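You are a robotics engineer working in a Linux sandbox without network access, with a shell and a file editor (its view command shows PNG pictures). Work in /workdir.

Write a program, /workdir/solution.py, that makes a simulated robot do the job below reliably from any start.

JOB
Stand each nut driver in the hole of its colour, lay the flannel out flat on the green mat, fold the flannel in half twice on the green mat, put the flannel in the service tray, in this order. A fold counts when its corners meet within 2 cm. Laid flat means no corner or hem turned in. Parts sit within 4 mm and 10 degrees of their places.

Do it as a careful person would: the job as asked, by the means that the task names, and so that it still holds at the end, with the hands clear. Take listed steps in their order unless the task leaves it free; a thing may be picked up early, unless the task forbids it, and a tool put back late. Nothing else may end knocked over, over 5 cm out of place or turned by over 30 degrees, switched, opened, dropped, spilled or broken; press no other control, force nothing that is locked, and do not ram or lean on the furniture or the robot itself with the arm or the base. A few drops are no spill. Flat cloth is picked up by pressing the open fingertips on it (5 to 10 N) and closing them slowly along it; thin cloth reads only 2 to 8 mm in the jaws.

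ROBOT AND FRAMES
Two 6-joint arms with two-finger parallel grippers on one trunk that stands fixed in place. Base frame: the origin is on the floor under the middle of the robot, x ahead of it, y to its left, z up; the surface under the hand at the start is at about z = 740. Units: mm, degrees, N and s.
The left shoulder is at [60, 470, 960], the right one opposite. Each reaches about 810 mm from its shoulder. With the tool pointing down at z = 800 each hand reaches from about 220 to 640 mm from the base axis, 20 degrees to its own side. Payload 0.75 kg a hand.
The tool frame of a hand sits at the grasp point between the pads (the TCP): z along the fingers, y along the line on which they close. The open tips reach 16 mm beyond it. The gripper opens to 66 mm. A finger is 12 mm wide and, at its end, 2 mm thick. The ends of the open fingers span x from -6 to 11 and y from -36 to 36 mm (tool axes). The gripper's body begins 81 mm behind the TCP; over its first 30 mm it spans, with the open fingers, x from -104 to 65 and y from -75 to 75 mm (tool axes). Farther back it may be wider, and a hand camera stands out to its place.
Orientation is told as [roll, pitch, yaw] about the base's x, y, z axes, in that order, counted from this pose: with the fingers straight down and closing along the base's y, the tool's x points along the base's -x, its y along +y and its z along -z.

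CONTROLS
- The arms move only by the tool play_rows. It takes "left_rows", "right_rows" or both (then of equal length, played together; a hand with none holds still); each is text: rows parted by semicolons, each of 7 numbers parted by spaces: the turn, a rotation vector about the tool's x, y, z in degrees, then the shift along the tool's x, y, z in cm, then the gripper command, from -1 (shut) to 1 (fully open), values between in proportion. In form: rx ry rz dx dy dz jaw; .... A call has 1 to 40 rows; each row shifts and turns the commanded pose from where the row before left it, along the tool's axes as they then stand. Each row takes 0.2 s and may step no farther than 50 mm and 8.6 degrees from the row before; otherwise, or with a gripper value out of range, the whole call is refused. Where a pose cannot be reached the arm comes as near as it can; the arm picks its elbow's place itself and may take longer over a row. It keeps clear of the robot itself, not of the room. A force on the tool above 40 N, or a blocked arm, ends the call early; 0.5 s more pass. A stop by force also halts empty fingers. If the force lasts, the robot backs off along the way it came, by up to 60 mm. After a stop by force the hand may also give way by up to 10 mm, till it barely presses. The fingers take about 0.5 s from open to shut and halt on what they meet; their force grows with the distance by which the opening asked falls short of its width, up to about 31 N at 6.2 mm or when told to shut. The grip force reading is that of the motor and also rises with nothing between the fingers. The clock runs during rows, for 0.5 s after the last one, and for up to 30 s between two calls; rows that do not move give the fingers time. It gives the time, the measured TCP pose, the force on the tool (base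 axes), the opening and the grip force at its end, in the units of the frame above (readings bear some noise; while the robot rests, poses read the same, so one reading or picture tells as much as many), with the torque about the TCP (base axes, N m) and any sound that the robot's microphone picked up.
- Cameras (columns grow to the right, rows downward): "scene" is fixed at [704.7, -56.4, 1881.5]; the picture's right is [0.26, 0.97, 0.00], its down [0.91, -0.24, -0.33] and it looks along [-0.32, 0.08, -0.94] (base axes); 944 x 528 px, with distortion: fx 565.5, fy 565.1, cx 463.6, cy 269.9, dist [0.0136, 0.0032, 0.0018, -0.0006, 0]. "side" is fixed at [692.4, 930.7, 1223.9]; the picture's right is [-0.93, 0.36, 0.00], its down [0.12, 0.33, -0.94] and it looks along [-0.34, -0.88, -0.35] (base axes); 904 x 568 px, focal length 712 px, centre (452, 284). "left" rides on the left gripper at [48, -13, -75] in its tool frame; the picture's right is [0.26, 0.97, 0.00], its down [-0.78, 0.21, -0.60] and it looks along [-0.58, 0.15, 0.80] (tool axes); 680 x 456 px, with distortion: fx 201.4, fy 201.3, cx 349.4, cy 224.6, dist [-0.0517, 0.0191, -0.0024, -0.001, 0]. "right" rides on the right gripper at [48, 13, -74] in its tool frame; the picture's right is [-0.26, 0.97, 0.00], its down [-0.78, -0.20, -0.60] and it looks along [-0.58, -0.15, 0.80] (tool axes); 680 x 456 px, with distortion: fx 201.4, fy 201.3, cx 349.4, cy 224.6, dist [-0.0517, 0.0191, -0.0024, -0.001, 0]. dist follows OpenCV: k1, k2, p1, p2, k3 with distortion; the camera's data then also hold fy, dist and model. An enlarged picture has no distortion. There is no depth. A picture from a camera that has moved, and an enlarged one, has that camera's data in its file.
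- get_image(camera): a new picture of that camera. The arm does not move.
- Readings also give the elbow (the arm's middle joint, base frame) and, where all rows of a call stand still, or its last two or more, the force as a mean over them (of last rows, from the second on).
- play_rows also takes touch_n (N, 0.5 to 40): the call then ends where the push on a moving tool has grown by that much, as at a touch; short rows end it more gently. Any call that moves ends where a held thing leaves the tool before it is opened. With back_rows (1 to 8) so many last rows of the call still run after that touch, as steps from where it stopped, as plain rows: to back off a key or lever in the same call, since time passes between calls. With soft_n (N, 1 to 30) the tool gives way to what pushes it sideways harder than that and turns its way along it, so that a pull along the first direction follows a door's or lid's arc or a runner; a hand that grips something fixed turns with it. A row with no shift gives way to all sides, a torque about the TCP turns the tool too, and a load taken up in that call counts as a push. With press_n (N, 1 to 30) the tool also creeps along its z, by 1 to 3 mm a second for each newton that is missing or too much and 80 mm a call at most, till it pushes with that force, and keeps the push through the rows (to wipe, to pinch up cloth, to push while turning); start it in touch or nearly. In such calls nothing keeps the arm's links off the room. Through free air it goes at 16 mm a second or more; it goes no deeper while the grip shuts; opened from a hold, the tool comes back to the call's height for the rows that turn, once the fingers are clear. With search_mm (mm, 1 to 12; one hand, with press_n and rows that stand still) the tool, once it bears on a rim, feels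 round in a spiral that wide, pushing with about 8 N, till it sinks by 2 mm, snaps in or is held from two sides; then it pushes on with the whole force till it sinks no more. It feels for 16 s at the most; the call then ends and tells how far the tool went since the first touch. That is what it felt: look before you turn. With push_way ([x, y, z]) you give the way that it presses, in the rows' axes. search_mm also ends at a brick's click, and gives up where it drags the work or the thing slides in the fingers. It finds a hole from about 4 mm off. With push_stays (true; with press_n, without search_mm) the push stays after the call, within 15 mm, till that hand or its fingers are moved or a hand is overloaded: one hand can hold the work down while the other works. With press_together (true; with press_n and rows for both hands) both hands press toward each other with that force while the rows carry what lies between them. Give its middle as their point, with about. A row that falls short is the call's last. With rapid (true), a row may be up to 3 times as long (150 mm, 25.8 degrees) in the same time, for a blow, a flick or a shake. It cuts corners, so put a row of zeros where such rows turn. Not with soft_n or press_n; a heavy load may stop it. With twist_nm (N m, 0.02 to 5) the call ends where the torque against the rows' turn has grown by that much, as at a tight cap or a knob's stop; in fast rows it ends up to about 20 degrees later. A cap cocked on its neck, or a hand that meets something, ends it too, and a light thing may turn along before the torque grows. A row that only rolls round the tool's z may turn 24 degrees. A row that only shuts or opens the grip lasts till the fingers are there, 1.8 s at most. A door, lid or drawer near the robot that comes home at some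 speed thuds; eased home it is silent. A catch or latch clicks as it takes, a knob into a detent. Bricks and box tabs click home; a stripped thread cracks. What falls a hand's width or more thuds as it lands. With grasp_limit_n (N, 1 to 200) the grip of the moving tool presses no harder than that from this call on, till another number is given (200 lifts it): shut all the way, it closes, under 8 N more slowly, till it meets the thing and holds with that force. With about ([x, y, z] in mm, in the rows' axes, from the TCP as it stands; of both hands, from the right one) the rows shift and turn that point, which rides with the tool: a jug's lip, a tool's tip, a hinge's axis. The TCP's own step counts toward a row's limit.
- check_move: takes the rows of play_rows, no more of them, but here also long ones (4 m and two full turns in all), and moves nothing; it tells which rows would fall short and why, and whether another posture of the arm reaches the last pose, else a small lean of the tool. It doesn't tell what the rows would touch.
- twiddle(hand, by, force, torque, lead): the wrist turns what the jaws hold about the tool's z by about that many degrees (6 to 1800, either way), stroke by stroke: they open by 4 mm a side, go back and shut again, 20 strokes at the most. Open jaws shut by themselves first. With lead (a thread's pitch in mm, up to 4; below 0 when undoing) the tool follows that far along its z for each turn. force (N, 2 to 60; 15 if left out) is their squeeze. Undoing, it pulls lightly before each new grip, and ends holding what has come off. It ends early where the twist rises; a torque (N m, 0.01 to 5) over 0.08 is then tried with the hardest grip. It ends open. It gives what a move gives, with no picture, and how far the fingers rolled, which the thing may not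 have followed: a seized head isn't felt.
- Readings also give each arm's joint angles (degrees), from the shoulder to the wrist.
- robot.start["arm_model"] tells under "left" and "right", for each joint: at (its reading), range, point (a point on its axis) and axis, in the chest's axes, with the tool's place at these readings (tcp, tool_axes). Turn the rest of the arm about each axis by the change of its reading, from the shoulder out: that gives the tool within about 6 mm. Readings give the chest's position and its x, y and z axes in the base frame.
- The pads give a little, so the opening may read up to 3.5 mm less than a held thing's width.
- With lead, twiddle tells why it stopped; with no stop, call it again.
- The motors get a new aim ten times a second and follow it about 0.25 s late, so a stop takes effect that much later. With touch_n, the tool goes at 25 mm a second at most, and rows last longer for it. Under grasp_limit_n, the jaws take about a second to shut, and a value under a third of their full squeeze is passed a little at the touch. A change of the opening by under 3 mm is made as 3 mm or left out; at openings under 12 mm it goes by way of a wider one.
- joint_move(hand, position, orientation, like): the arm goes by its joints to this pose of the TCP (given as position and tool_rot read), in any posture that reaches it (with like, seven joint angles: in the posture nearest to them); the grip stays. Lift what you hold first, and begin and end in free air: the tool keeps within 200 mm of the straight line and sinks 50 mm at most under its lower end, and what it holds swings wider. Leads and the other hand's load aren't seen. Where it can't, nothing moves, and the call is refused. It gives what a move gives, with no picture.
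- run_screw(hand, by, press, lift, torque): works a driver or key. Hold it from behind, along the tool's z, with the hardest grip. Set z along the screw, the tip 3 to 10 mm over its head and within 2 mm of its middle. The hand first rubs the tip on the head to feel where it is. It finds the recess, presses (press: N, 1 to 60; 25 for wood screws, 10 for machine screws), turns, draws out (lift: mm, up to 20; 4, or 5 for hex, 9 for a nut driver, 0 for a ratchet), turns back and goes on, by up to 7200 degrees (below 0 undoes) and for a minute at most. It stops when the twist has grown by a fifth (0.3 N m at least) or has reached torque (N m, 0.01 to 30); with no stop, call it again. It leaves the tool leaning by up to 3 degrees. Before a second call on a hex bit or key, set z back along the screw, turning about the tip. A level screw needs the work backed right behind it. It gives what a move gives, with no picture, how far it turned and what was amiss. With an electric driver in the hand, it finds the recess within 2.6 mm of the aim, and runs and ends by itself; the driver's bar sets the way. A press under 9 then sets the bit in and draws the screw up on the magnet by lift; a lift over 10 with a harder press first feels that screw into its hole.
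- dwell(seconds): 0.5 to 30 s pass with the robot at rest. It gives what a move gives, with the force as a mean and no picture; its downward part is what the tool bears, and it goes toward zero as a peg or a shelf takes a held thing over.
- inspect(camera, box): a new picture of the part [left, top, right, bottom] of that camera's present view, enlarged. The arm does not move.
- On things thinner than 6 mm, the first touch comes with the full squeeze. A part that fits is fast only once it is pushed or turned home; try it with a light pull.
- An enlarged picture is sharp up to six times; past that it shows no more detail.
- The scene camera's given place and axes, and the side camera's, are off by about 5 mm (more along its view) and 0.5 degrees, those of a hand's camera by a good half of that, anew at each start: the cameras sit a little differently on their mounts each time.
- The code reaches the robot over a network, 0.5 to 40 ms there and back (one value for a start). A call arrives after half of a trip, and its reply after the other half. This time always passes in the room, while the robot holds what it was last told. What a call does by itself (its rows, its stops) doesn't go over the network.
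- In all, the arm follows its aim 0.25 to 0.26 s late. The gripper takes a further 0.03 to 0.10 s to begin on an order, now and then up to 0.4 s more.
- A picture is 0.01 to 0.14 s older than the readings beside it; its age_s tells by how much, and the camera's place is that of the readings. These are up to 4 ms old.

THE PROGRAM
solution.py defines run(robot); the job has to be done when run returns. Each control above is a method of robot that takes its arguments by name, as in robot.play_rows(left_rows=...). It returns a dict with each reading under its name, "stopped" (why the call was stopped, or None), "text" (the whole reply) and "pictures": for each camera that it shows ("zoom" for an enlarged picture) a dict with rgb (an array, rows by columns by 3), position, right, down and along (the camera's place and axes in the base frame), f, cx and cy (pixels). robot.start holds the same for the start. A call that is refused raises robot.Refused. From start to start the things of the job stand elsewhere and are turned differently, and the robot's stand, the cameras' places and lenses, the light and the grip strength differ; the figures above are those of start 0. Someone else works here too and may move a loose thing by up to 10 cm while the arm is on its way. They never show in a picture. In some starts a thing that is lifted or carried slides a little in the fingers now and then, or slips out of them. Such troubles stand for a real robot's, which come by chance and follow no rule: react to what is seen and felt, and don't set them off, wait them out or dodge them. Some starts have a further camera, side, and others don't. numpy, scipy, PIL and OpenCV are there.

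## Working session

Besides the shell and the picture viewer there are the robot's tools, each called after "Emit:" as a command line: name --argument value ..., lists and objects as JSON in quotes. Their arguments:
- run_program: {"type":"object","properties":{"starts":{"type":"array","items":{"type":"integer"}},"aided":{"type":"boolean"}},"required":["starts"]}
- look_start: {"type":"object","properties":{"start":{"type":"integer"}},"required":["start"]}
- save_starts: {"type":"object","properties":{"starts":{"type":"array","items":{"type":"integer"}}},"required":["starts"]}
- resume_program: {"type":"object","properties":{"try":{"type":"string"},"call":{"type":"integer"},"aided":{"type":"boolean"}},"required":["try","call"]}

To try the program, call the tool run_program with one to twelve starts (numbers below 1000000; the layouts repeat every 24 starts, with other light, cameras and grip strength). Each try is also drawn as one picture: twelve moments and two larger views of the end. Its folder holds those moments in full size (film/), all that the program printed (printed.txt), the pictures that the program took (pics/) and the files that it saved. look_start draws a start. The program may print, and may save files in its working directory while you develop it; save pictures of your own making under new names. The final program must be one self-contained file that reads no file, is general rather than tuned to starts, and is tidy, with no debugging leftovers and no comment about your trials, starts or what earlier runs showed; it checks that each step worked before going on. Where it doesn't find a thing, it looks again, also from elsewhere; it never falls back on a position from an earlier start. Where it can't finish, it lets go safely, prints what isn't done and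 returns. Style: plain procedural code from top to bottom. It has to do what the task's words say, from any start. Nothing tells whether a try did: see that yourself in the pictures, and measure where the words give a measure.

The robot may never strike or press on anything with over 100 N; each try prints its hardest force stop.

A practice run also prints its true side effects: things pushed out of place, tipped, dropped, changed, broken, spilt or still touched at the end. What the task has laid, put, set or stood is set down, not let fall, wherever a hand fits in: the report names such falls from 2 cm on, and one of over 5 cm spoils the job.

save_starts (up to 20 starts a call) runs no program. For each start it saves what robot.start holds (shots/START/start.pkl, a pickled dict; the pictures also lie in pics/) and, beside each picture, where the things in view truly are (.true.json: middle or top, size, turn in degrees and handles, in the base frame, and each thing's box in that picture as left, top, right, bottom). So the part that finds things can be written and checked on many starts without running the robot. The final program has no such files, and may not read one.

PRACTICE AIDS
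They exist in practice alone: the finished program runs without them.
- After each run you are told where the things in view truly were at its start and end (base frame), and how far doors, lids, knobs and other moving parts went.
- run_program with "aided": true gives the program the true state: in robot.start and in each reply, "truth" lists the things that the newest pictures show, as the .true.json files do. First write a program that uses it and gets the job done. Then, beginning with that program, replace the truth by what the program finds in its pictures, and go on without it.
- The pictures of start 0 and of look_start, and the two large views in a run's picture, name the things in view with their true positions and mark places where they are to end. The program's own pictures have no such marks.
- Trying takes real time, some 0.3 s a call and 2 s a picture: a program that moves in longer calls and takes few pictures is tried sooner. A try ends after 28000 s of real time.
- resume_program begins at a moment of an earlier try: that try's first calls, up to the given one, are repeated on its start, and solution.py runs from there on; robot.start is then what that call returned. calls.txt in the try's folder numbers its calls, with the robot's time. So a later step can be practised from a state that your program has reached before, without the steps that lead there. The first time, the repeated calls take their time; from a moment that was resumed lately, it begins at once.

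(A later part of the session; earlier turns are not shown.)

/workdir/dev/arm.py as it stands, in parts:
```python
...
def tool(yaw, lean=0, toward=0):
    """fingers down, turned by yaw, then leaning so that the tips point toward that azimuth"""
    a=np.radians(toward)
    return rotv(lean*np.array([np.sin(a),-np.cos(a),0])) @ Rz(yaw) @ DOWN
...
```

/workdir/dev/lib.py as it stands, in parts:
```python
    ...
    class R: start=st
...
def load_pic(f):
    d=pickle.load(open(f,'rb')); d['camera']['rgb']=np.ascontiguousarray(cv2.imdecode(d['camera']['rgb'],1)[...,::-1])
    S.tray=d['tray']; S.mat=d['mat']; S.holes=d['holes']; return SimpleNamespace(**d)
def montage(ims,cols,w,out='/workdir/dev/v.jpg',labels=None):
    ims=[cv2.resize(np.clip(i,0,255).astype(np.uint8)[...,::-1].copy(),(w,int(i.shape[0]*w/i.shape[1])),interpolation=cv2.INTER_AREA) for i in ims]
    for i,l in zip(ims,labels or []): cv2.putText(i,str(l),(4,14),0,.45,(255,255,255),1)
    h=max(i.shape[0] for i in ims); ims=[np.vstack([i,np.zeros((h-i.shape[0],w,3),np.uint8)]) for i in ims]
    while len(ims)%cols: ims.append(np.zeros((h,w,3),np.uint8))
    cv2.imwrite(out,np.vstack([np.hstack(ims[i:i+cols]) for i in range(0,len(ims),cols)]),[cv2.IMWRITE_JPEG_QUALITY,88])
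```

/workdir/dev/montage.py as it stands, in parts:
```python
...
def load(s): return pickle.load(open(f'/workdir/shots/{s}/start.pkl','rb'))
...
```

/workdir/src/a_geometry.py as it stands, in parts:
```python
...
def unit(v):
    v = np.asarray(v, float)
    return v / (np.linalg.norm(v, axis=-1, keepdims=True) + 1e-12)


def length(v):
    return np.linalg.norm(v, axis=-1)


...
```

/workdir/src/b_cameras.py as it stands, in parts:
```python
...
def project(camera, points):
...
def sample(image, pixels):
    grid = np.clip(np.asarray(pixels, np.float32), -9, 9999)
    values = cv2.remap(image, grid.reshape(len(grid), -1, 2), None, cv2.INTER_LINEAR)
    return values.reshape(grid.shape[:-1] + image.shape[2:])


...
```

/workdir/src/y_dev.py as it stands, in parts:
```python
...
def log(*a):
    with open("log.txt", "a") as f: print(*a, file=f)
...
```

```bash
cd /workdir; cat > dev/t11.py <<'EOF'
exec(open('/workdir/dev/lib.py').read())
np.set_printoptions(precision=1)
COLLAR_TO_TIP, COLLAR_RADIUS = 53.0, 11.6
def near_arc(camera, place, way, span, count=36):
    near = unit(np.cross(way, np.cross(camera["position"] - place, way)))
    ang = np.radians(np.linspace(-span, span, count))[:, None]
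    return np.cos(ang) * near + np.sin(ang) * np.cross(way, near)
def find_collar(camera, collar, way, side, R=COLLAR_RADIUS):
    image = np.log(cv2.GaussianBlur(camera["rgb"].astype(np.float32), (0, 0), 1.5) + 12)
    spokes = -near_arc(camera, collar, way, 100)*-1
    sight = unit(collar - camera["position"]); 
    deep = unit(sight - (sight @ side) * side); aside = np.cross(side, deep)
    for reach, gap in ((15.0, 0.6), (2.5, 0.25)):
        grid = np.stack(np.meshgrid(np.linspace(-1, 1, 15) * max(reach, 4), np.linspace(-1, 1, 41) * reach, np.linspace(-1, 1, 7) * min(reach / 3, 1.8)), -1).reshape(-1, 3)
        centres = collar + grid @ np.array([sight, aside, side])
        inner, outer = (sample(image, project(camera, centres[:, None] + (R + s * gap) * spokes)) for s in (-1, 1))
        score = np.sqrt(np.minimum(length(inner - outer), 0.6)).mean(1)
        collar = centres[score.argmax()]
    return collar, score.max(), spokes
ims=[];lab=[]
for s in [0,1,2,3,5,7,10,18,20]:
    fs=sorted(glob.glob(f'runs/010_start{s}/c0*_leftz.pkl')+glob.glob(f'runs/010_start{s}/c0*_rightz.pkl'))
    o=[]
    for f in fs:
        d=load_pic(f); h=d.held; p,R=d.tool[h['hand']]; way=R@h['way']; tip=p+R@h['tip']-3.5*way
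        c0=tip-COLLAR_TO_TIP*way; t=time.time()
        c,sc,sp=find_collar(d.camera,c0,way,R[:,1])
        o.append('%s %s %.2f'%(h['colour'][:1],np.array([np.cross(R[:,1],way),R[:,1],way])@(c-c0),sc))
        if s in(0,3,7):
            im=d.camera['rgb'].copy()
            for u in project(d.camera,c+COLLAR_RADIUS*sp): cv2.circle(im,tuple(int(v) for v in u),2,(255,0,255),-1)
            ims.append(im[:300,200:]); lab.append(f[14:-4])
    print(s,' | '.join(o))
print(time.time()-t)
montage(ims[:24],6,280,labels=lab)
EOF
python3 dev/t11.py
```

```text
0 b [-1.5 -0.6 -5.9] 0.69 | b [0.7 0.7 0.3] 0.72 | g [0.7 0.5 1.7] 0.68 | g [0.7 0.5 1.7] 0.70 | y [ 1.3 -0.   1.8] 0.65 | y [0.9 0.2 1.6] 0.69 | o [-1.1 -1.  -6.8] 0.65 | o [-1.3 -0.3 -5.6] 0.65
1 b [-0.   1.2  3.2] 0.70 | b [0.  1.3 1.2] 0.70 | g [-0.4  0.9  0.3] 0.68 | g [-0.8  1.3  1.2] 0.71 | y [-0.4  0.7  1.4] 0.66 | y [-0.   0.5  1.4] 0.70 | o [0.1 0.7 1.1] 0.66 | o [0.3 0.7 1. ] 0.70 | r [ 0.2  0.6 -0.2] 0.69 | r [-2.7 -0.4 -6.3] 0.69
2 b [0.3 1.1 2.9] 0.68 | b [0.1 0.8 2.9] 0.67 | g [0.  1.1 2. ] 0.69 | g [-0.1  1.   1.3] 0.70 | y [0.4 0.2 2. ] 0.65 | y [-0.1  0.3 -0.3] 0.68 | o [0.1 0.7 4.7] 0.68 | o [-0.7  0.7  1.7] 0.67 | r [0.5 0.7 1. ] 0.68 | r [-0.   0.7  1.4] 0.70
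3 g [-0.1  0.6 -0.1] 0.70 | g [0.7 0.6 2.8] 0.71 | y [-3.4  1.7 -4.4] 0.68 | y [-3.3  1.4 -3.4] 0.69 | o [3.  0.2 1.5] 0.67 | o [2.7 0.4 3.2] 0.69 | r [0.7 0.9 3.5] 0.69 | r [0.  0.2 2.6] 0.71
5 b [ -3.3   0.5 -12.1] 0.66 | b [1.9 3.  4.1] 0.68 | g [1.5 2.3 2.9] 0.71 | g [1.5 2.6 3.2] 0.71 | y [1.6 1.5 3.8] 0.65 | y [1.5 1.9 4.2] 0.68 | o [0.8 2.4 3.8] 0.66 | o [-2.3  1.2 -3.5] 0.61 | r [0.9 2.3 2.9] 0.69 | r [1.2 1.6 4.6] 0.72
7 b [1.5 1.  3.7] 0.69 | b [0.6 1.  1. ] 0.70 | g [ 0.9  1.5 -0.2] 0.70 | g [0.9 1.8 2.7] 0.71 | y [ 0.7 -0.   2.7] 0.68 | y [0.9 0.1 3.8] 0.68 | o [1.6 1.  3.4] 0.67 | o [1.3 0.9 2.4] 0.73 | r [1.2 0.1 0.5] 0.69 | r [ 1.1 -0.1  1.4] 0.72
10 b [-1.5  0.1 -4.3] 0.66 | b [2.2 1.2 4.5] 0.67 | g [0.8 1.4 2.1] 0.71 | g [1.9 1.8 5.4] 0.67 | y [-1.2  1.1  0.8] 0.67 | y [0.2 1.  4.8] 0.65 | o [1.  1.1 1.4] 0.71 | o [1.4 0.5 1.4] 0.71 | r [1.8 1.2 2.1] 0.68 | r [1.1 0.7 0.6] 0.71
18 b [0.4 0.4 1.1] 0.71 | b [-0.1  0.3  0.1] 0.72 | g [ 0.   0.6 -0.5] 0.70 | g [-0.5  0.6  0.7] 0.72 | y [ 0.2 -0.  -0.4] 0.65 | y [1.4 0.3 2.6] 0.68 | o [0.4 0.2 2.2] 0.64 | o [-0.4  0.5  2.5] 0.62 | r [0.7 0.6 2.2] 0.71 | r [1.8 0.8 4.3] 0.72
20 b [ 0.5  0.9 -0.7] 0.68 | b [-0.2  0.5 -3.5] 0.69 | g [-0.9  0.3 -7.1] 0.66 | g [1.9 1.9 2.6] 0.70 | y [ 1.2  0.7 -1.8] 0.68 | y [ 4.5  2.1 10.7] 0.62 | o [ 0.9  0.5 -1.1] 0.62 | o [2.  1.  2.3] 0.65 | r [0.3 0.4 0.3] 0.61 | r [0.1 0.8 1.5] 0.65
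0.04288482666015625
```

View /workdir/dev/v.jpg

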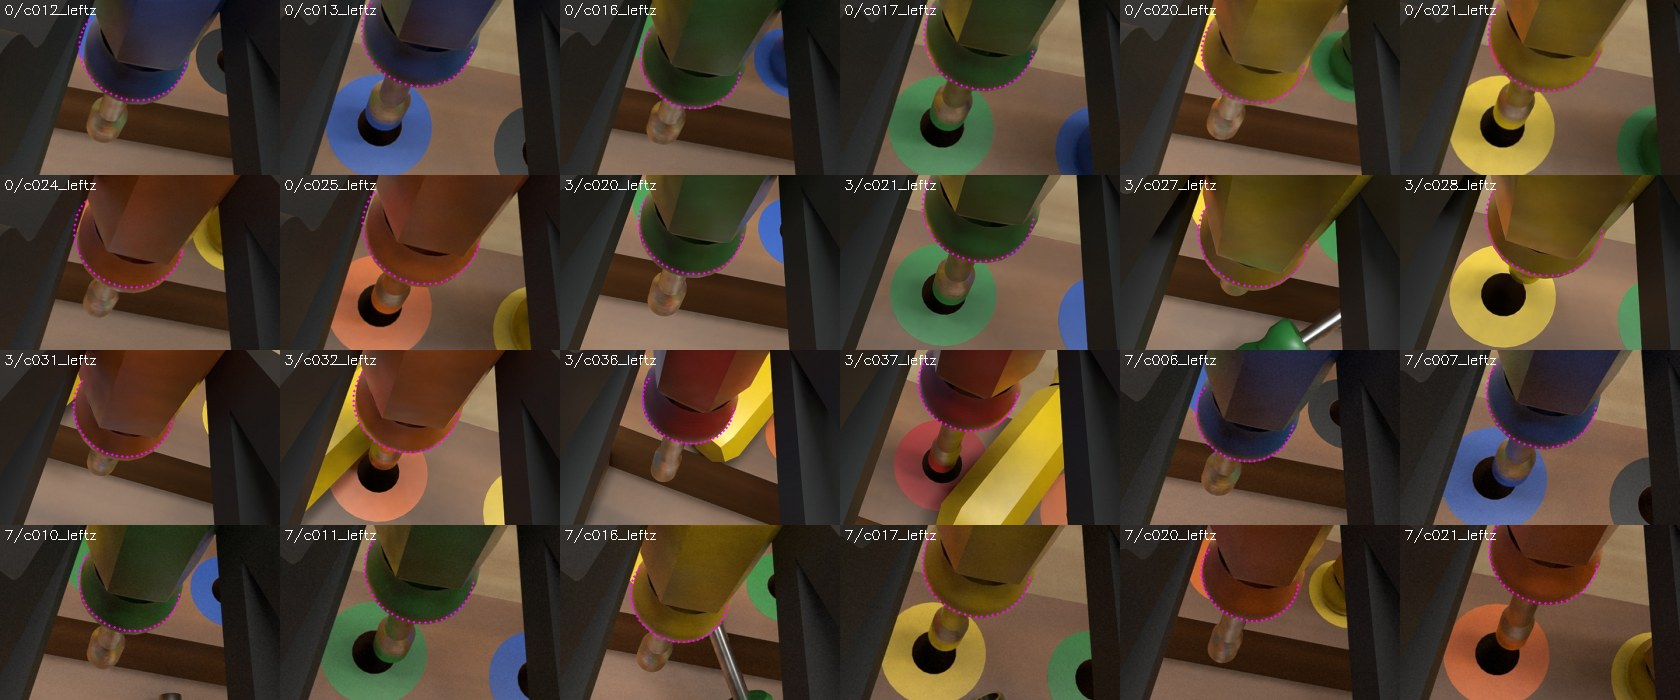

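```bash
cd /workdir; tail -8 runs/010_start14/log.txt | cut -c1-700; cat runs/010_start14/printed.txt | tail -5; grep -h -B1 "short by" runs/010_start*/log.txt | cut -c1-330 | head -20; tail -3 runs/010_start14/calls.txt | cut -c1-900
```

```text
{'black': namespace(score=np.float32(0.19529589), middle=array([314. , 408.2, 756.3]), heading=np.float64(0.2341026508271966)), 'blue': namespace(score=np.float32(0.6396713), middle=array([313.2, 501.1, 756.3]), heading=np.float64(-0.06558434573020122)), 'green': namespace(score=np.float32(0.58549327), middle=array([313.5, 455. , 756.3]), heading=np.float64(0.0880819598285143)), 'yellow': namespace(score=np.float32(0.7509361), middle=array([313.5, 317. , 756.3]), heading=np.float64(-0.02152404661845253)), 'orange': namespace(score=np.float32(0.4591894), middle=array([314.1, 546.9, 756.3]), heading=np.float64(-0.20376819493199605)), 'red': namespace(score=np.float32(0.5731294), middle=array([
[  70   75.2] n15  | l [313.5 408.6 815.7] e[1.4 1.4 1.3] q[-15 -10 161 -44  -5  28] F[-4  2  2] w66.0 g0 
   pic c003_left
look black namespace(score=np.float32(0.19529589), middle=array([314. , 408.2, 756.3]), heading=np.float64(0.2341026508271966)) None
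[  73   78.9] n13  | l [182.8 325.5 990. ] e[0.6 1.  0. ] q[-51 -31 129   1  80  -3] F[-3  3 -4] w66.0 g0 
   pic c004_scenez
[  76   82.7] n15  | l [311.6 408.7 838.4] e[0. 0. 0.] q[-12 -17 161 -25   2  12] F[1 0 1] w66.0 g0 fell short
      TEXT left hand out of reach, approached as far as the arm can: row 15 (row 15: the arm can't take that pose from this posture; short by 18.0 mm and 2.0 degrees) left joints allow a turn about the tool's z of: [160.0, -150.0]
    travel(hand, above, FULLY_OPEN, 835)
    ~~~~~~^^^^^^^^^^^^^^^^^^^^^^^^^^^^^^
  File "solution.py", line 745, in travel
    raise Trouble("the %s arm was stopped on its way: %s" % (hand, stopped))
<run_path>.Trouble: the left arm was stopped on its way: fell short
[  76   82.7] n15  | l [311.6 408.7 838.4] e[0. 0. 0.] q[-12 -17 161 -25   2  12] F[1 0 1] w66.0 g0 fell short
      TEXT left hand out of reach, approached as far as the arm can: row 15 (row 15: the arm can't take that pose from this posture; short by 18.0 mm and 2.0 degrees) left joints allow a turn about the tool's z of: [160.0, -150.0]
--
[ 301  277.4] n2  | l [594.4 400.4 883.2] e[0. 0. 0.] q[-14  21 119 136  26  34] F[1 0 0] w39.7 g0 fell short
      TEXT left hand out of reach, approached as far as the arm can: row 1 (row 1: the arm can't take that pose from this posture; short by 0.0 mm and 3.0 degrees) left joints allow a turn about the tool's z of: [140.0, -210.0]
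--
[ 153  168.8] n2  | l [638.1 142.6 885.2] e[0. 0. 0.] q[-41  45  80 102  41  59] F[ 0 -1  0] w40.0 g0 fell short
      TEXT left hand out of reach, approached as far as the arm can: row 1 (row 1: the arm can't take that pose from this posture; short by 0.0 mm and 4.0 degrees) left joints allow a turn about the tool's z of: [110.0, -230.0]
--
[ 245  269.6] n2  | l [640.2 248.5 887.1] e[0. 0. 0.] q[-30  36  98 123  35  42] F[1 0 1] w40.0 g0 fell short
      TEXT left hand out of reach, approached as far as the arm can: row 1 (row 1: the arm can't take that pose from this posture; short by 0.0 mm and 3.0 degrees) left joints allow a turn about the tool's z of: [130.0, -210.0]
47 78.9 s play_rows
48 78.9 s inspect
49 82.7 s play_rows
```

```bash
cd /workdir; ls runs/010_start18/pics | head -40; cat > dev/t12.py <<'EOF'
exec(open('/workdir/dev/lib.py').read())
fs=sorted(glob.glob('runs/010_start18/pics/*_left.png'))[7:10]+sorted(glob.glob('runs/010_start18/pics/*_scene.png'))[2:3]
montage([cv2.imread(f)[...,::-1] for f in fs],2,700,labels=fs)
EOF
python3 dev/t12.py
```

```text
000_left.json
000_left.png
000_right.json
000_right.png
000_scene.json
000_scene.png
000_side.json
000_side.png
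006_scene.json
006_scene.png
007_scene.json
007_scene.png
009_left.json
009_left.png
012_left.json
012_left.png
015_left.json
015_left.png
018_left.json
018_left.png
020_left.json
020_left.png
023_left.json
023_left.png
025_left.json
025_left.png
028_left.json
028_left.png
031_left.json
031_left.png
035_right.json
035_right.png
037_right.json
037_right.png
041_right.json
041_right.png
044_right.json
044_right.png
046_right.json
046_right.png
```

View /workdir/dev/v.jpg

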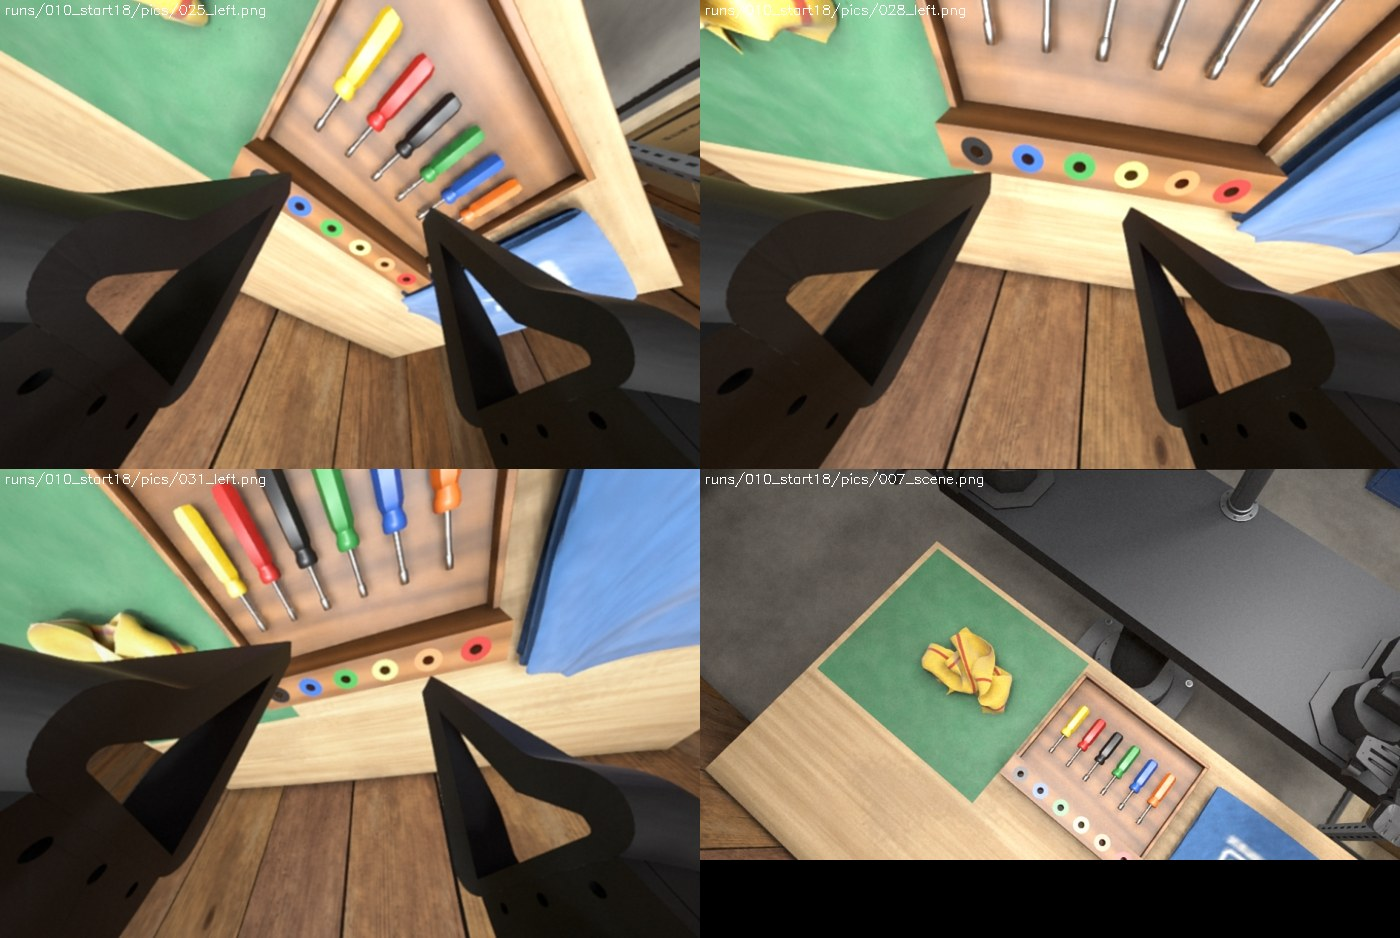

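```bash
cd /workdir; cat > dev/t13.py <<'EOF'
exec(open('/workdir/dev/lib.py').read())
for s in [0,1,2,3,5,7,10,18,20]:
    last={}
    print('==',s)
    for f in sorted(glob.glob(f'runs/010_start{s}/c0*z.pkl')):
        d=pickle.load(open(f,'rb'))
        for o in d['truth'] or []:
            if 'centre' not in o: continue
            n=o['name'][:3]; v=np.r_[o['centre'],o.get('yaw',0),o.get('tilt',0)]
            if d['held'] and d['held']['colour'][:3]==n: last[n]=None; continue
            if last.get(n) is not None and np.abs(v-last[n]).max()>3: print('  ',f[-16:-4],'t%.0f'%d['t'],n,last[n],v,'held',d['held'] and d['held']['colour'])
            last[n]=v
EOF
python3 dev/t13.py | cut -c1-170
```

```text
== 0
   /c002_scenez t68 fol [463. 621. 769. -89.   0.] [480. 626. 749. -91.   0.] held None
   /c004_scenez t76 fol [480. 626. 749. -91.   0.] [463. 621. 769. -89.   0.] held None
   /c004_scenez t76 fol [463. 621. 769. -89.   0.] [480. 626. 749. -91.   0.] held None
   /c006_scenez t83 fol [480. 626. 749. -91.   0.] [463. 621. 769. -89.   0.] held None
   /c006_scenez t83 fol [463. 621. 769. -89.   0.] [480. 626. 749. -91.   0.] held None
   /c008_scenez t90 fol [480. 626. 749. -91.   0.] [463. 621. 769. -89.   0.] held None
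   /c008_scenez t90 fol [463. 621. 769. -89.   0.] [480. 626. 749. -91.   0.] held None
   0/c012_leftz t117 fol [480. 626. 749. -91.   0.] [463. 621. 769. -89.   0.] held blue
   0/c013_leftz t119 fol [463. 621. 769. -89.   0.] [480. 626. 749. -91.   0.] held blue
   0/c016_leftz t168 red [393. 213. 756. -90.  90.] [352. 218. 756. -90.  90.] held green
   0/c016_leftz t168 fol [480. 626. 749. -91.   0.] [463. 621. 769. -89.   0.] held green
   0/c016_leftz t168 fol [463. 621. 769. -89.   0.] [480. 626. 749. -91.   0.] held green
   0/c017_leftz t170 fol [480. 626. 749. -91.   0.] [463. 621. 769. -89.   0.] held green
   0/c017_leftz t170 fol [463. 621. 769. -89.   0.] [480. 626. 749. -91.   0.] held green
   0/c020_leftz t198 fol [480. 626. 749. -91.   0.] [463. 621. 769. -89.   0.] held yellow
   0/c020_leftz t198 fol [463. 621. 769. -89.   0.] [480. 626. 749. -91.   0.] held yellow
   0/c021_leftz t200 fol [480. 626. 749. -91.   0.] [463. 621. 769. -89.   0.] held yellow
   0/c021_leftz t200 fol [463. 621. 769. -89.   0.] [480. 626. 749. -91.   0.] held yellow
   0/c024_leftz t228 fol [480. 626. 749. -91.   0.] [463. 621. 769. -89.   0.] held orange
   0/c024_leftz t228 fol [463. 621. 769. -89.   0.] [480. 626. 749. -91.   0.] held orange
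   0/c025_leftz t230 fol [480. 626. 749. -91.   0.] [463. 621. 769. -89.   0.] held orange
   0/c025_leftz t230 fol [463. 621. 769. -89.   0.] [480. 626. 749. -91.   0.] held orange
   /c028_scenez t250 fol [480. 626. 749. -91.   0.] [463. 621. 769. -89.   0.] held orange
   /c028_scenez t250 fol [463. 621. 769. -89.   0.] [480. 626. 749. -91.   0.] held orange
   /c030_scenez t259 fol [480. 626. 749. -91.   0.] [463. 621. 769. -89.   0.] held orange
   /c030_scenez t259 fol [463. 621. 769. -89.   0.] [480. 626. 749. -91.   0.] held orange
   /c031_scenez t260 fol [480. 626. 749. -91.   0.] [463. 621. 769. -89.   0.] held orange
   /c031_scenez t260 fol [463. 621. 769. -89.   0.] [480. 626. 749. -91.   0.] held orange
== 1
   /c002_scenez t71 fol [514. 571. 769. -89.   0.] [531. 576. 749. -91.   0.] held None
   /c004_scenez t80 fol [531. 576. 749. -91.   0.] [514. 571. 769. -89.   0.] held None
   /c004_scenez t80 fol [514. 571. 769. -89.   0.] [531. 576. 749. -91.   0.] held None
   /c006_scenez t88 fol [531. 576. 749. -91.   0.] [514. 571. 769. -89.   0.] held None
   /c006_scenez t88 fol [514. 571. 769. -89.   0.] [531. 576. 749. -91.   0.] held None
   /c008_scenez t95 fol [531. 576. 749. -91.   0.] [514. 571. 769. -89.   0.] held None
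   /c008_scenez t95 fol [514. 571. 769. -89.   0.] [531. 576. 749. -91.   0.] held None
   /c011_scenez t105 fol [531. 576. 749. -91.   0.] [514. 571. 769. -89.   0.] held None
   /c011_scenez t105 fol [514. 571. 769. -89.   0.] [531. 576. 749. -91.   0.] held None
   /c013_scenez t113 fol [531. 576. 749. -91.   0.] [514. 571. 769. -89.   0.] held None
   /c013_scenez t113 fol [514. 571. 769. -89.   0.] [531. 576. 749. -91.   0.] held None
   /c015_scenez t121 fol [531. 576. 749. -91.   0.] [514. 571. 769. -89.   0.] held None
   /c015_scenez t121 fol [514. 571. 769. -89.   0.] [531. 576. 749. -91.   0.] held None
   1/c018_leftz t141 fol [531. 576. 749. -91.   0.] [514. 571. 769. -89.   0.] held blue
   1/c022_leftz t194 red [444. 163. 756. -90.  90.] [417. 173. 756. -89.  90.] held green
   1/c022_leftz t194 fol [514. 571. 769. -89.   0.] [531. 576. 749. -91.   0.] held green
   1/c023_leftz t196 fol [531. 576. 749. -91.   0.] [514. 571. 769. -89.   0.] held green
   1/c023_leftz t196 fol [514. 571. 769. -89.   0.] [531. 576. 749. -91.   0.] held green
   1/c026_leftz t242 bla [443. 209. 756. -90.  90.] [439. 212. 756. -90.  90.] held yellow
   1/c026_leftz t242 fol [531. 576. 749. -91.   0.] [514. 571. 769. -89.   0.] held yellow
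   1/c026_leftz t242 fol [514. 571. 769. -89.   0.] [531. 576. 749. -91.   0.] held yellow
   1/c027_leftz t244 fol [531. 576. 749. -91.   0.] [514. 571. 769. -89.   0.] held yellow
   1/c027_leftz t244 fol [514. 571. 769. -89.   0.] [531. 576. 749. -91.   0.] held yellow
   1/c030_leftz t274 fol [531. 576. 749. -91.   0.] [514. 571. 769. -89.   0.] held orange
   1/c030_leftz t274 fol [514. 571. 769. -89.   0.] [531. 576. 749. -91.   0.] held orange
   1/c031_leftz t275 fol [531. 576. 749. -91.   0.] [514. 571. 769. -89.   0.] held orange
   1/c031_leftz t275 fol [514. 571. 769. -89.   0.] [531. 576. 749. -91.   0.] held orange
   1/c035_leftz t307 fol [531. 576. 749. -91.   0.] [514. 571. 769. -89.   0.] held red
   1/c035_leftz t307 fol [514. 571. 769. -89.   0.] [531. 576. 749. -91.   0.] held red
   1/c036_leftz t309 fol [531. 576. 749. -91.   0.] [514. 571. 769. -89.   0.] held red
   1/c036_leftz t309 fol [514. 571. 769. -89.   0.] [531. 576. 749. -91.   0.] held red
   /c038_scenez t326 fol [531. 576. 749. -91.   0.] [514. 571. 769. -89.   0.] held red
   /c038_scenez t326 fol [514. 571. 769. -89.   0.] [531. 576. 749. -91.   0.] held red
== 2
   /c002_scenez t74 fol [464. 421. 769. -89.   0.] [481. 426. 749. -91.   0.] held None
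   /c003_scenez t74 fol [481. 426. 749. -91.   0.] [464. 421. 769. -89.   0.] held None
   /c003_scenez t74 fol [464. 421. 769. -89.   0.] [481. 426. 749. -91.   0.] held None
   /c004_scenez t84 fol [481. 426. 749. -91.   0.] [464. 421. 769. -89.   0.] held None
   /c004_scenez t84 fol [464. 421. 769. -89.   0.] [481. 426. 749. -91.   0.] held None
   2/c006_leftz t106 fol [481. 426. 749. -91.   0.] [464. 421. 769. -89.   0.] held blue
   2/c010_leftz t155 red [394.  13. 756. -90.  90.] [398.  14. 756. -81.  90.] held green
   2/c010_leftz t155 fol [464. 421. 769. -89.   0.] [481. 426. 749. -91.   0.] held green
   2/c011_leftz t157 fol [481. 426. 749. -91.   0.] [464. 421. 769. -89.   0.] held green
   2/c011_leftz t157 fol [464. 421. 769. -89.   0.] [481. 426. 749. -91.   0.] held green
   2/c014_leftz t192 fol [481. 426. 749. -91.   0.] [464. 421. 769. -89.   0.] held yellow
   2/c014_leftz t192 fol [464. 421. 769. -89.   0.] [481. 426. 749. -91.   0.] held yellow
   2/c015_leftz t193 fol [481. 426. 749. -91.   0.] [464. 421. 769. -89.   0.] held yellow
   2/c015_leftz t193 fol [464. 421. 769. -89.   0.] [481. 426. 749. -91.   0.] held yellow
   2/c018_leftz t219 fol [481. 426. 749. -91.   0.] [464. 421. 769. -89.   0.] held orange
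   2/c018_leftz t219 fol [464. 421. 769. -89.   0.] [481. 426. 749. -91.   0.] held orange
   2/c019_leftz t221 fol [481. 426. 749. -91.   0.] [464. 421. 769. -89.   0.] held orange
   2/c019_leftz t221 fol [464. 421. 769. -89.   0.] [481. 426. 749. -91.   0.] held orange
   2/c022_leftz t248 fol [481. 426. 749. -91.   0.] [464. 421. 769. -89.   0.] held red
   2/c022_leftz t248 fol [464. 421. 769. -89.   0.] [481. 426. 749. -91.   0.] held red
   2/c023_leftz t250 fol [481. 426. 749. -91.   0.] [464. 421. 769. -89.   0.] held red
   2/c023_leftz t250 fol [464. 421. 769. -89.   0.] [481. 426. 749. -91.   0.] held red
   /c025_scenez t268 fol [481. 426. 749. -91.   0.] [464. 421. 769. -89.   0.] held red
   /c025_scenez t268 fol [464. 421. 769. -89.   0.] [481. 426. 749. -91.   0.] held red
== 3
   /c002_scenez t62 fol [514. 671. 769. -89.   0.] [531. 676. 749. -91.   0.] held None
   /c003_scenez t62 fol [531. 676. 749. -91.   0.] [514. 671. 769. -89.   0.] held None
   /c003_scenez t62 fol [514. 671. 769. -89.   0.] [531. 676. 749. -91.   0.] held None
   /c004_scenez t70 fol [531. 676. 749. -91.   0.] [514. 671. 769. -89.   0.] held None
   /c004_scenez t70 fol [514. 671. 769. -89.   0.] [531. 676. 749. -91.   0.] held None
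   /c006_scenez t78 fol [531. 676. 749. -91.   0.] [514. 671. 769. -89.   0.] held None
   /c006_scenez t78 fol [514. 671. 769. -89.   0.] [531. 676. 749. -91.   0.] held None
   /c008_scenez t85 fol [531. 676. 749. -91.   0.] [514. 671. 769. -89.   0.] held None
   /c008_scenez t85 fol [514. 671. 769. -89.   0.] [531. 676. 749. -91.   0.] held None
   /c010_scenez t92 fol [531. 676. 749. -91.   0.] [514. 671. 769. -89.   0.] held None
   /c010_scenez t92 fol [514. 671. 769. -89.   0.] [531. 676. 749. -91.   0.] held None
   /c013_scenez t102 fol [531. 676. 749. -91.   0.] [514. 671. 769. -89.   0.] held None
   /c013_scenez t102 fol [514. 671. 769. -89.   0.] [531. 676. 749. -91.   0.] held None
   /c015_scenez t109 fol [531. 676. 749. -91.   0.] [514. 671. 769. -89.   0.] held None
   /c015_scenez t109 fol [514. 671. 769. -89.   0.] [531. 676. 749. -91.   0.] held None
   /c017_scenez t116 fol [531. 676. 749. -91.   0.] [514. 671. 769. -89.   0.] held None
   /c017_scenez t116 fol [514. 671. 769. -89.   0.] [531. 676. 749. -91.   0.] held None
   3/c020_leftz t137 fol [531. 676. 749. -91.   0.] [514. 671. 769. -89.   0.] held green
   3/c020_leftz t137 fol [514. 671. 769. -89.   0.] [531. 676. 749. -91.   0.] held green
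   3/c021_leftz t139 fol [531. 676. 749. -91.   0.] [514. 671. 769. -89.   0.] held green
   3/c021_leftz t139 fol [514. 671. 769. -89.   0.] [531. 676. 749. -91.   0.] held green
   /c024_scenez t189 red [444. 263. 756. -90.  90.] [ 441.  255.  756. -105.   90.] held yellow
   /c024_scenez t189 fol [531. 676. 749. -91.   0.] [514. 671. 769. -89.   0.] held yellow
   /c024_scenez t189 fol [514. 671. 769. -89.   0.] [531. 676. 749. -91.   0.] held yellow
   3/c027_leftz t209 fol [531. 676. 749. -91.   0.] [514. 671. 769. -89.   0.] held yellow
   3/c027_leftz t209 fol [514. 671. 769. -89.   0.] [531. 676. 749. -91.   0.] held yellow
   3/c028_leftz t210 fol [531. 676. 749. -91.   0.] [514. 671. 769. -89.   0.] held yellow
   3/c028_leftz t210 fol [514. 671. 769. -89.   0.] [531. 676. 749. -91.   0.] held yellow
   3/c031_leftz t254 fol [531. 676. 749. -91.   0.] [514. 671. 769. -89.   0.] held orange
   3/c031_leftz t254 fol [514. 671. 769. -89.   0.] [531. 676. 749. -91.   0.] held orange
   3/c032_leftz t256 fol [531. 676. 749. -91.   0.] [514. 671. 769. -89.   0.] held orange
   3/c032_leftz t256 fol [514. 671. 769. -89.   0.] [531. 676. 749. -91.   0.] held orange
   3/c036_leftz t304 yel [ 612.  416.  808. -118.   90.] [ 618.  427.  808. -110.   90.] held red
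   3/c036_leftz t304 gre [529. 330. 782.  77. 115.] [531. 325. 782.  75. 115.] held red
   3/c036_leftz t304 blu [444. 401. 756. -90.  90.] [431. 431. 756. -63.  90.] held red
   3/c036_leftz t304 fol [531. 676. 749. -91.   0.] [514. 671. 769. -89.   0.] held red
   3/c036_leftz t304 fol [514. 671. 769. -89.   0.] [531. 676. 749. -91.   0.] held red
   3/c037_leftz t306 fol [531. 676. 749. -91.   0.] [514. 671. 769. -89.   0.] held red
   3/c037_leftz t306 fol [514. 671. 769. -89.   0.] [531. 676. 749. -91.   0.] held red
   /c039_scenez t321 yel [ 618.  427.  808. -110.   90.] [ 618.  427.  808. -105.   90.] held red
   /c039_scenez t321 fol [531. 676. 749. -91.   0.] [514. 671. 769. -89.   0.] held red
   /c039_scenez t321 fol [514. 671. 769. -89.   0.] [531. 676. 749. -91.   0.] held red
== 5
   /c002_scenez t70 fol [564. 571. 769. -89.   0.] [581. 576. 749. -91.   0.] held None
   /c004_scenez t78 fol [581. 576. 749. -91.   0.] [564. 571. 769. -89.   0.] held None
   /c004_scenez t78 fol [564. 571. 769. -89.   0.] [581. 576. 749. -91.   0.] held None
   /c006_scenez t87 fol [581. 576. 749. -91.   0.] [564. 571. 769. -89.   0.] held None
   /c006_scenez t87 fol [564. 571. 769. -89.   0.] [581. 576. 749. -91.   0.] held None
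   /c008_scenez t95 fol [581. 576. 749. -91.   0.] [564. 571. 769. -89.   0.] held None
   /c008_scenez t95 fol [564. 571. 769. -89.   0.] [581. 576. 749. -91.   0.] held None
   /c011_scenez t106 fol [581. 576. 749. -91.   0.] [564. 571. 769. -89.   0.] held None
   /c011_scenez t106 fol [564. 571. 769. -89.   0.] [581. 576. 749. -91.   0.] held None
   /c013_scenez t114 fol [581. 576. 749. -91.   0.] [564. 571. 769. -89.   0.] held None
   /c013_scenez t114 fol [564. 571. 769. -89.   0.] [581. 576. 749. -91.   0.] held None
   /c015_scenez t122 fol [581. 576. 749. -91.   0.] [564. 571. 769. -89.   0.] held None
   /c015_scenez t122 fol [564. 571. 769. -89.   0.] [581. 576. 749. -91.   0.] held None
   5/c018_leftz t141 fol [581. 576. 749. -91.   0.] [564. 571. 769. -89.   0.] held blue
   5/c022_leftz t190 red [494. 163. 756. -90.  90.] [492. 160. 756. -97.  90.] held green
   5/c022_leftz t190 bla [493. 209. 756. -90.  90.] [496. 215. 756. -77.  90.] held green
   5/c022_leftz t190 fol [564. 571. 769. -89.   0.] [581. 576. 749. -91.   0.] held green
   5/c023_leftz t192 fol [581. 576. 749. -91.   0.] [564. 571. 769. -89.   0.] held green
   5/c023_leftz t192 fol [564. 571. 769. -89.   0.] [581. 576. 749. -91.   0.] held green
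   5/c026_leftz t243 fol [581. 576. 749. -91.   0.] [564. 571. 769. -89.   0.] held yellow
   5/c026_leftz t243 fol [564. 571. 769. -89.   0.] [581. 576. 749. -91.   0.] held yellow
   5/c027_leftz t244 fol [581. 576. 749. -91.   0.] [564. 571. 769. -89.   0.] held yellow
   5/c027_leftz t244 fol [564. 571. 769. -89.   0.] [581. 576. 749. -91.   0.] held yellow
   5/c030_leftz t291 fol [581. 576. 749. -91.   0.] [564. 571. 769. -89.   0.] held orange
   5/c030_leftz t291 fol [564. 571. 769. -89.   0.] [581. 576. 749. -91.   0.] held orange
   5/c031_leftz t293 fol [581. 576. 749. -91.   0.] [564. 571. 769. -89.   0.] held orange
   5/c031_leftz t293 fol [564. 571. 769. -89.   0.] [581. 576. 749. -91.   0.] held orange
   5/c034_leftz t321 fol [581. 576. 749. -91.   0.] [564. 571. 769. -89.   0.] held red
   5/c034_leftz t321 fol [564. 571. 769. -89.   0.] [581. 576. 749. -91.   0.] held red
   5/c035_leftz t323 fol [581. 576. 749. -91.   0.] [564. 571. 769. -89.   0.] held red
   5/c035_leftz t323 fol [564. 571. 769. -89.   0.] [581. 576. 749. -91.   0.] held red
   /c037_scenez t339 fol [581. 576. 749. -91.   0.] [564. 571. 769. -89.   0.] held red
   /c037_scenez t339 fol [564. 571. 769. -89.   0.] [581. 576. 749. -91.   0.] held red
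== 7
   7/c010_leftz t138 red [544. 163. 756. -90.  90.] [540. 183. 756. -75.  90.] held green
   7/c010_leftz t138 yel [543. 117. 756. -90.  90.] [543. 111. 756. -95.  90.] held green
   7/c010_leftz t138 bla [543. 209. 756. -90.  90.] [543. 216. 756. -84.  90.] held green
   7/c010_leftz t138 fol [614. 571. 769. -89.   0.] [631. 576. 749. -91.   0.] held green
   7/c011_leftz t140 fol [631. 576. 749. -91.   0.] [614. 571. 769. -89.   0.] held green
   7/c011_leftz t140 fol [614. 571. 769. -89.   0.] [631. 576. 749. -91.   0.] held green
   /c014_scenez t190 red [540. 183. 756. -75.  90.] [515. 187. 756. -66.  90.] held green
   /c014_scenez t190 yel [543. 111. 756. -95.  90.] [544. 104. 756. -95.  90.] held green
   /c014_scenez t190 blu [585. 153. 756. -80.  90.] [590. 150. 756. -78.  90.] held green
   /c014_scenez t190 bla [543. 216. 756. -84.  90.] [541. 224. 756. -80.  90.] held green
   /c014_scenez t190 fol [631. 576. 749. -91.   0.] [614. 571. 769. -89.   0.] held green
   7/c016_leftz t210 fol [614. 571. 769. -89.   0.] [631. 576. 749. -91.   0.] held yellow
   7/c017_leftz t212 fol [631. 576. 749. -91.   0.] [614. 571. 769. -89.   0.] held yellow
   7/c017_leftz t212 fol [614. 571. 769. -89.   0.] [631. 576. 749. -91.   0.] held yellow
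   7/c020_leftz t238 fol [631. 576. 749. -91.   0.] [614. 571. 769. -89.   0.] held orange
   7/c020_leftz t238 fol [614. 571. 769. -89.   0.] [631. 576. 749. -91.   0.] held orange
   7/c021_leftz t239 fol [631. 576. 749. -91.   0.] [614. 571. 769. -89.   0.] held orange
   7/c021_leftz t239 fol [614. 571. 769. -89.   0.] [631. 576. 749. -91.   0.] held orange
   7/c025_leftz t267 fol [631. 576. 749. -91.   0.] [614. 571. 769. -89.   0.] held red
   7/c025_leftz t267 fol [614. 571. 769. -89.   0.] [631. 576. 749. -91.   0.] held red
   7/c026_leftz t269 fol [631. 576. 749. -91.   0.] [614. 571. 769. -89.   0.] held red
   7/c026_leftz t269 fol [614. 571. 769. -89.   0.] [631. 576. 749. -91.   0.] held red
   /c028_scenez t285 fol [631. 576. 749. -91.   0.] [614. 571. 769. -89.   0.] held red
== 10
   /c002_scenez t79 fol [514. 371. 769. -89.   0.] [531. 376. 749. -91.   0.] held None
   /c003_scenez t79 fol [531. 376. 749. -91.   0.] [514. 371. 769. -89.   0.] held None
   /c003_scenez t79 fol [514. 371. 769. -89.   0.] [531. 376. 749. -91.   0.] held None
   /c004_scenez t82 fol [531. 376. 749. -91.   0.] [514. 371. 769. -89.   0.] held None
   /c004_scenez t82 fol [514. 371. 769. -89.   0.] [531. 376. 749. -91.   0.] held None
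   0/c006_leftz t103 fol [531. 376. 749. -91.   0.] [514. 371. 769. -89.   0.] held blue
   0/c007_leftz t105 fol [514. 371. 769. -89.   0.] [531. 376. 749. -91.   0.] held blue
   0/c011_leftz t156 bla [443.   9. 756. -90.  90.] [419.  27. 756. -89.  90.] held green
   0/c011_leftz t156 fol [531. 376. 749. -91.   0.] [514. 371. 769. -89.   0.] held green
   0/c011_leftz t156 fol [514. 371. 769. -89.   0.] [531. 376. 749. -91.   0.] held green
   0/c012_leftz t158 fol [531. 376. 749. -91.   0.] [514. 371. 769. -89.   0.] held green
   0/c012_leftz t158 fol [514. 371. 769. -89.   0.] [531. 376. 749. -91.   0.] held green
   /c015_rightz t212 bla [419.  27. 756. -89.  90.] [ 418.   25.  756. -100.   90.] held yellow
   /c015_rightz t212 fol [531. 376. 749. -91.   0.] [514. 371. 769. -89.   0.] held yellow
   /c015_rightz t212 fol [514. 371. 769. -89.   0.] [531. 376. 749. -91.   0.] held yellow
   /c016_rightz t214 fol [531. 376. 749. -91.   0.] [514. 371. 769. -89.   0.] held yellow
   /c016_rightz t214 fol [514. 371. 769. -89.   0.] [531. 376. 749. -91.   0.] held yellow
   0/c019_leftz t247 fol [531. 376. 749. -91.   0.] [514. 371. 769. -89.   0.] held orange
   0/c019_leftz t247 fol [514. 371. 769. -89.   0.] [531. 376. 749. -91.   0.] held orange
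   0/c020_leftz t249 fol [531. 376. 749. -91.   0.] [514. 371. 769. -89.   0.] held orange
   0/c020_leftz t249 fol [514. 371. 769. -89.   0.] [531. 376. 749. -91.   0.] held orange
   0/c023_leftz t284 fol [531. 376. 749. -91.   0.] [514. 371. 769. -89.   0.] held red
   0/c023_leftz t284 fol [514. 371. 769. -89.   0.] [531. 376. 749. -91.   0.] held red
   0/c024_leftz t286 fol [531. 376. 749. -91.   0.] [514. 371. 769. -89.   0.] held red
   0/c024_leftz t286 fol [514. 371. 769. -89.   0.] [531. 376. 749. -91.   0.] held red
   /c026_scenez t299 fol [531. 376. 749. -91.   0.] [514. 371. 769. -89.   0.] held red
   /c026_scenez t299 fol [514. 371. 769. -89.   0.] [531. 376. 749. -91.   0.] held red
== 18
   /c002_scenez t80 fol [514. 471. 769. -89.   0.] [531. 476. 749. -91.   0.] held None
   /c003_scenez t80 fol [531. 476. 749. -91.   0.] [514. 471. 769. -89.   0.] held None
   /c003_scenez t80 fol [514. 471. 769. -89.   0.] [531. 476. 749. -91.   0.] held None
   /c004_scenez t83 fol [531. 476. 749. -91.   0.] [514. 471. 769. -89.   0.] held None
   /c004_scenez t83 fol [514. 471. 769. -89.   0.] [531. 476. 749. -91.   0.] held None
   8/c006_leftz t102 fol [531. 476. 749. -91.   0.] [514. 471. 769. -89.   0.] held blue
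   8/c010_leftz t152 red [444.  63. 756. -90.  90.] [445.  65. 756. -86.  90.] held green
   8/c010_leftz t152 yel [443.  17. 756. -90.  90.] [443.  14. 756. -94.  90.] held green
   8/c010_leftz t152 fol [514. 471. 769. -89.   0.] [531. 476. 749. -91.   0.] held green
   8/c011_leftz t154 fol [531. 476. 749. -91.   0.] [514. 471. 769. -89.   0.] held green
   8/c011_leftz t154 fol [514. 471. 769. -89.   0.] [531. 476. 749. -91.   0.] held green
   8/c014_leftz t201 red [445.  65. 756. -86.  90.] [444.  58. 756. -92.  90.] held yellow
   8/c014_leftz t201 blu [531.  20. 786.  83. 120.] [519.  22. 782.  70. 115.] held yellow
   8/c014_leftz t201 bla [444. 109. 756. -90.  90.] [454. 102. 756. -78.  90.] held yellow
   8/c014_leftz t201 fol [531. 476. 749. -91.   0.] [514. 471. 769. -89.   0.] held yellow
   8/c014_leftz t201 fol [514. 471. 769. -89.   0.] [531. 476. 749. -91.   0.] held yellow
   8/c015_leftz t203 fol [531. 476. 749. -91.   0.] [514. 471. 769. -89.   0.] held yellow
   8/c015_leftz t203 fol [514. 471. 769. -89.   0.] [531. 476. 749. -91.   0.] held yellow
   8/c023_leftz t288 gre [ 510.   52.  780. -156.  113.] [507.  65. 756.  46.  90.] held red
   8/c023_leftz t288 blu [519.  22. 782.  70. 115.] [512.  14. 780.  61. 113.] held red
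   8/c023_leftz t288 bla [454. 102. 756. -78.  90.] [448. 122. 756. -64.  90.] held red
   8/c023_leftz t288 fol [531. 476. 749. -91.   0.] [514. 471. 769. -89.   0.] held red
   8/c023_leftz t288 fol [514. 471. 769. -89.   0.] [531. 476. 749. -91.   0.] held red
   8/c024_leftz t289 fol [531. 476. 749. -91.   0.] [514. 471. 769. -89.   0.] held red
   8/c024_leftz t289 fol [514. 471. 769. -89.   0.] [531. 476. 749. -91.   0.] held red
   /c026_scenez t302 fol [531. 476. 749. -91.   0.] [514. 471. 769. -89.   0.] held red
   /c026_scenez t302 fol [514. 471. 769. -89.   0.] [531. 476. 749. -91.   0.] held red
== 20
   /c002_scenez t78 fol [464. 471. 769. -89.   0.] [481. 476. 749. -91.   0.] held None
   /c003_scenez t78 fol [481. 476. 749. -91.   0.] [464. 471. 769. -89.   0.] held None
   /c003_scenez t78 fol [464. 471. 769. -89.   0.] [481. 476. 749. -91.   0.] held None
   /c004_scenez t81 fol [481. 476. 749. -91.   0.] [464. 471. 769. -89.   0.] held None
   /c004_scenez t81 fol [464. 471. 769. -89.   0.] [481. 476. 749. -91.   0.] held None
   0/c006_leftz t104 fol [481. 476. 749. -91.   0.] [464. 471. 769. -89.   0.] held blue
   0/c010_leftz t135 fol [464. 471. 769. -89.   0.] [481. 476. 749. -91.   0.] held green
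   0/c011_leftz t137 fol [481. 476. 749. -91.   0.] [464. 471. 769. -89.   0.] held green
   0/c011_leftz t137 fol [464. 471. 769. -89.   0.] [481. 476. 749. -91.   0.] held green
   0/c014_leftz t184 fol [481. 476. 749. -91.   0.] [464. 471. 769. -89.   0.] held yellow
   0/c014_leftz t184 fol [464. 471. 769. -89.   0.] [481. 476. 749. -91.   0.] held yellow
   0/c015_leftz t186 fol [481. 476. 749. -91.   0.] [464. 471. 769. -89.   0.] held yellow
   0/c015_leftz t186 fol [464. 471. 769. -89.   0.] [481. 476. 749. -91.   0.] held yellow
   0/c018_leftz t215 fol [481. 476. 749. -91.   0.] [464. 471. 769. -89.   0.] held orange
   0/c018_leftz t215 fol [464. 471. 769. -89.   0.] [481. 476. 749. -91.   0.] held orange
   0/c019_leftz t217 fol [481. 476. 749. -91.   0.] [464. 471. 769. -89.   0.] held orange
   0/c019_leftz t217 fol [464. 471. 769. -89.   0.] [481. 476. 749. -91.   0.] held orange
   0/c022_leftz t246 fol [481. 476. 749. -91.   0.] [464. 471. 769. -89.   0.] held red
   0/c022_leftz t246 fol [464. 471. 769. -89.   0.] [481. 476. 749. -91.   0.] held red
   0/c023_leftz t247 fol [481. 476. 749. -91.   0.] [464. 471. 769. -89.   0.] held red
   0/c023_leftz t247 fol [464. 471. 769. -89.   0.] [481. 476. 749. -91.   0.] held red
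   /c025_scenez t266 fol [481. 476. 749. -91.   0.] [464. 471. 769. -89.   0.] held red
   /c025_scenez t266 fol [464. 471. 769. -89.   0.] [481. 476. 749. -91.   0.] held red
```

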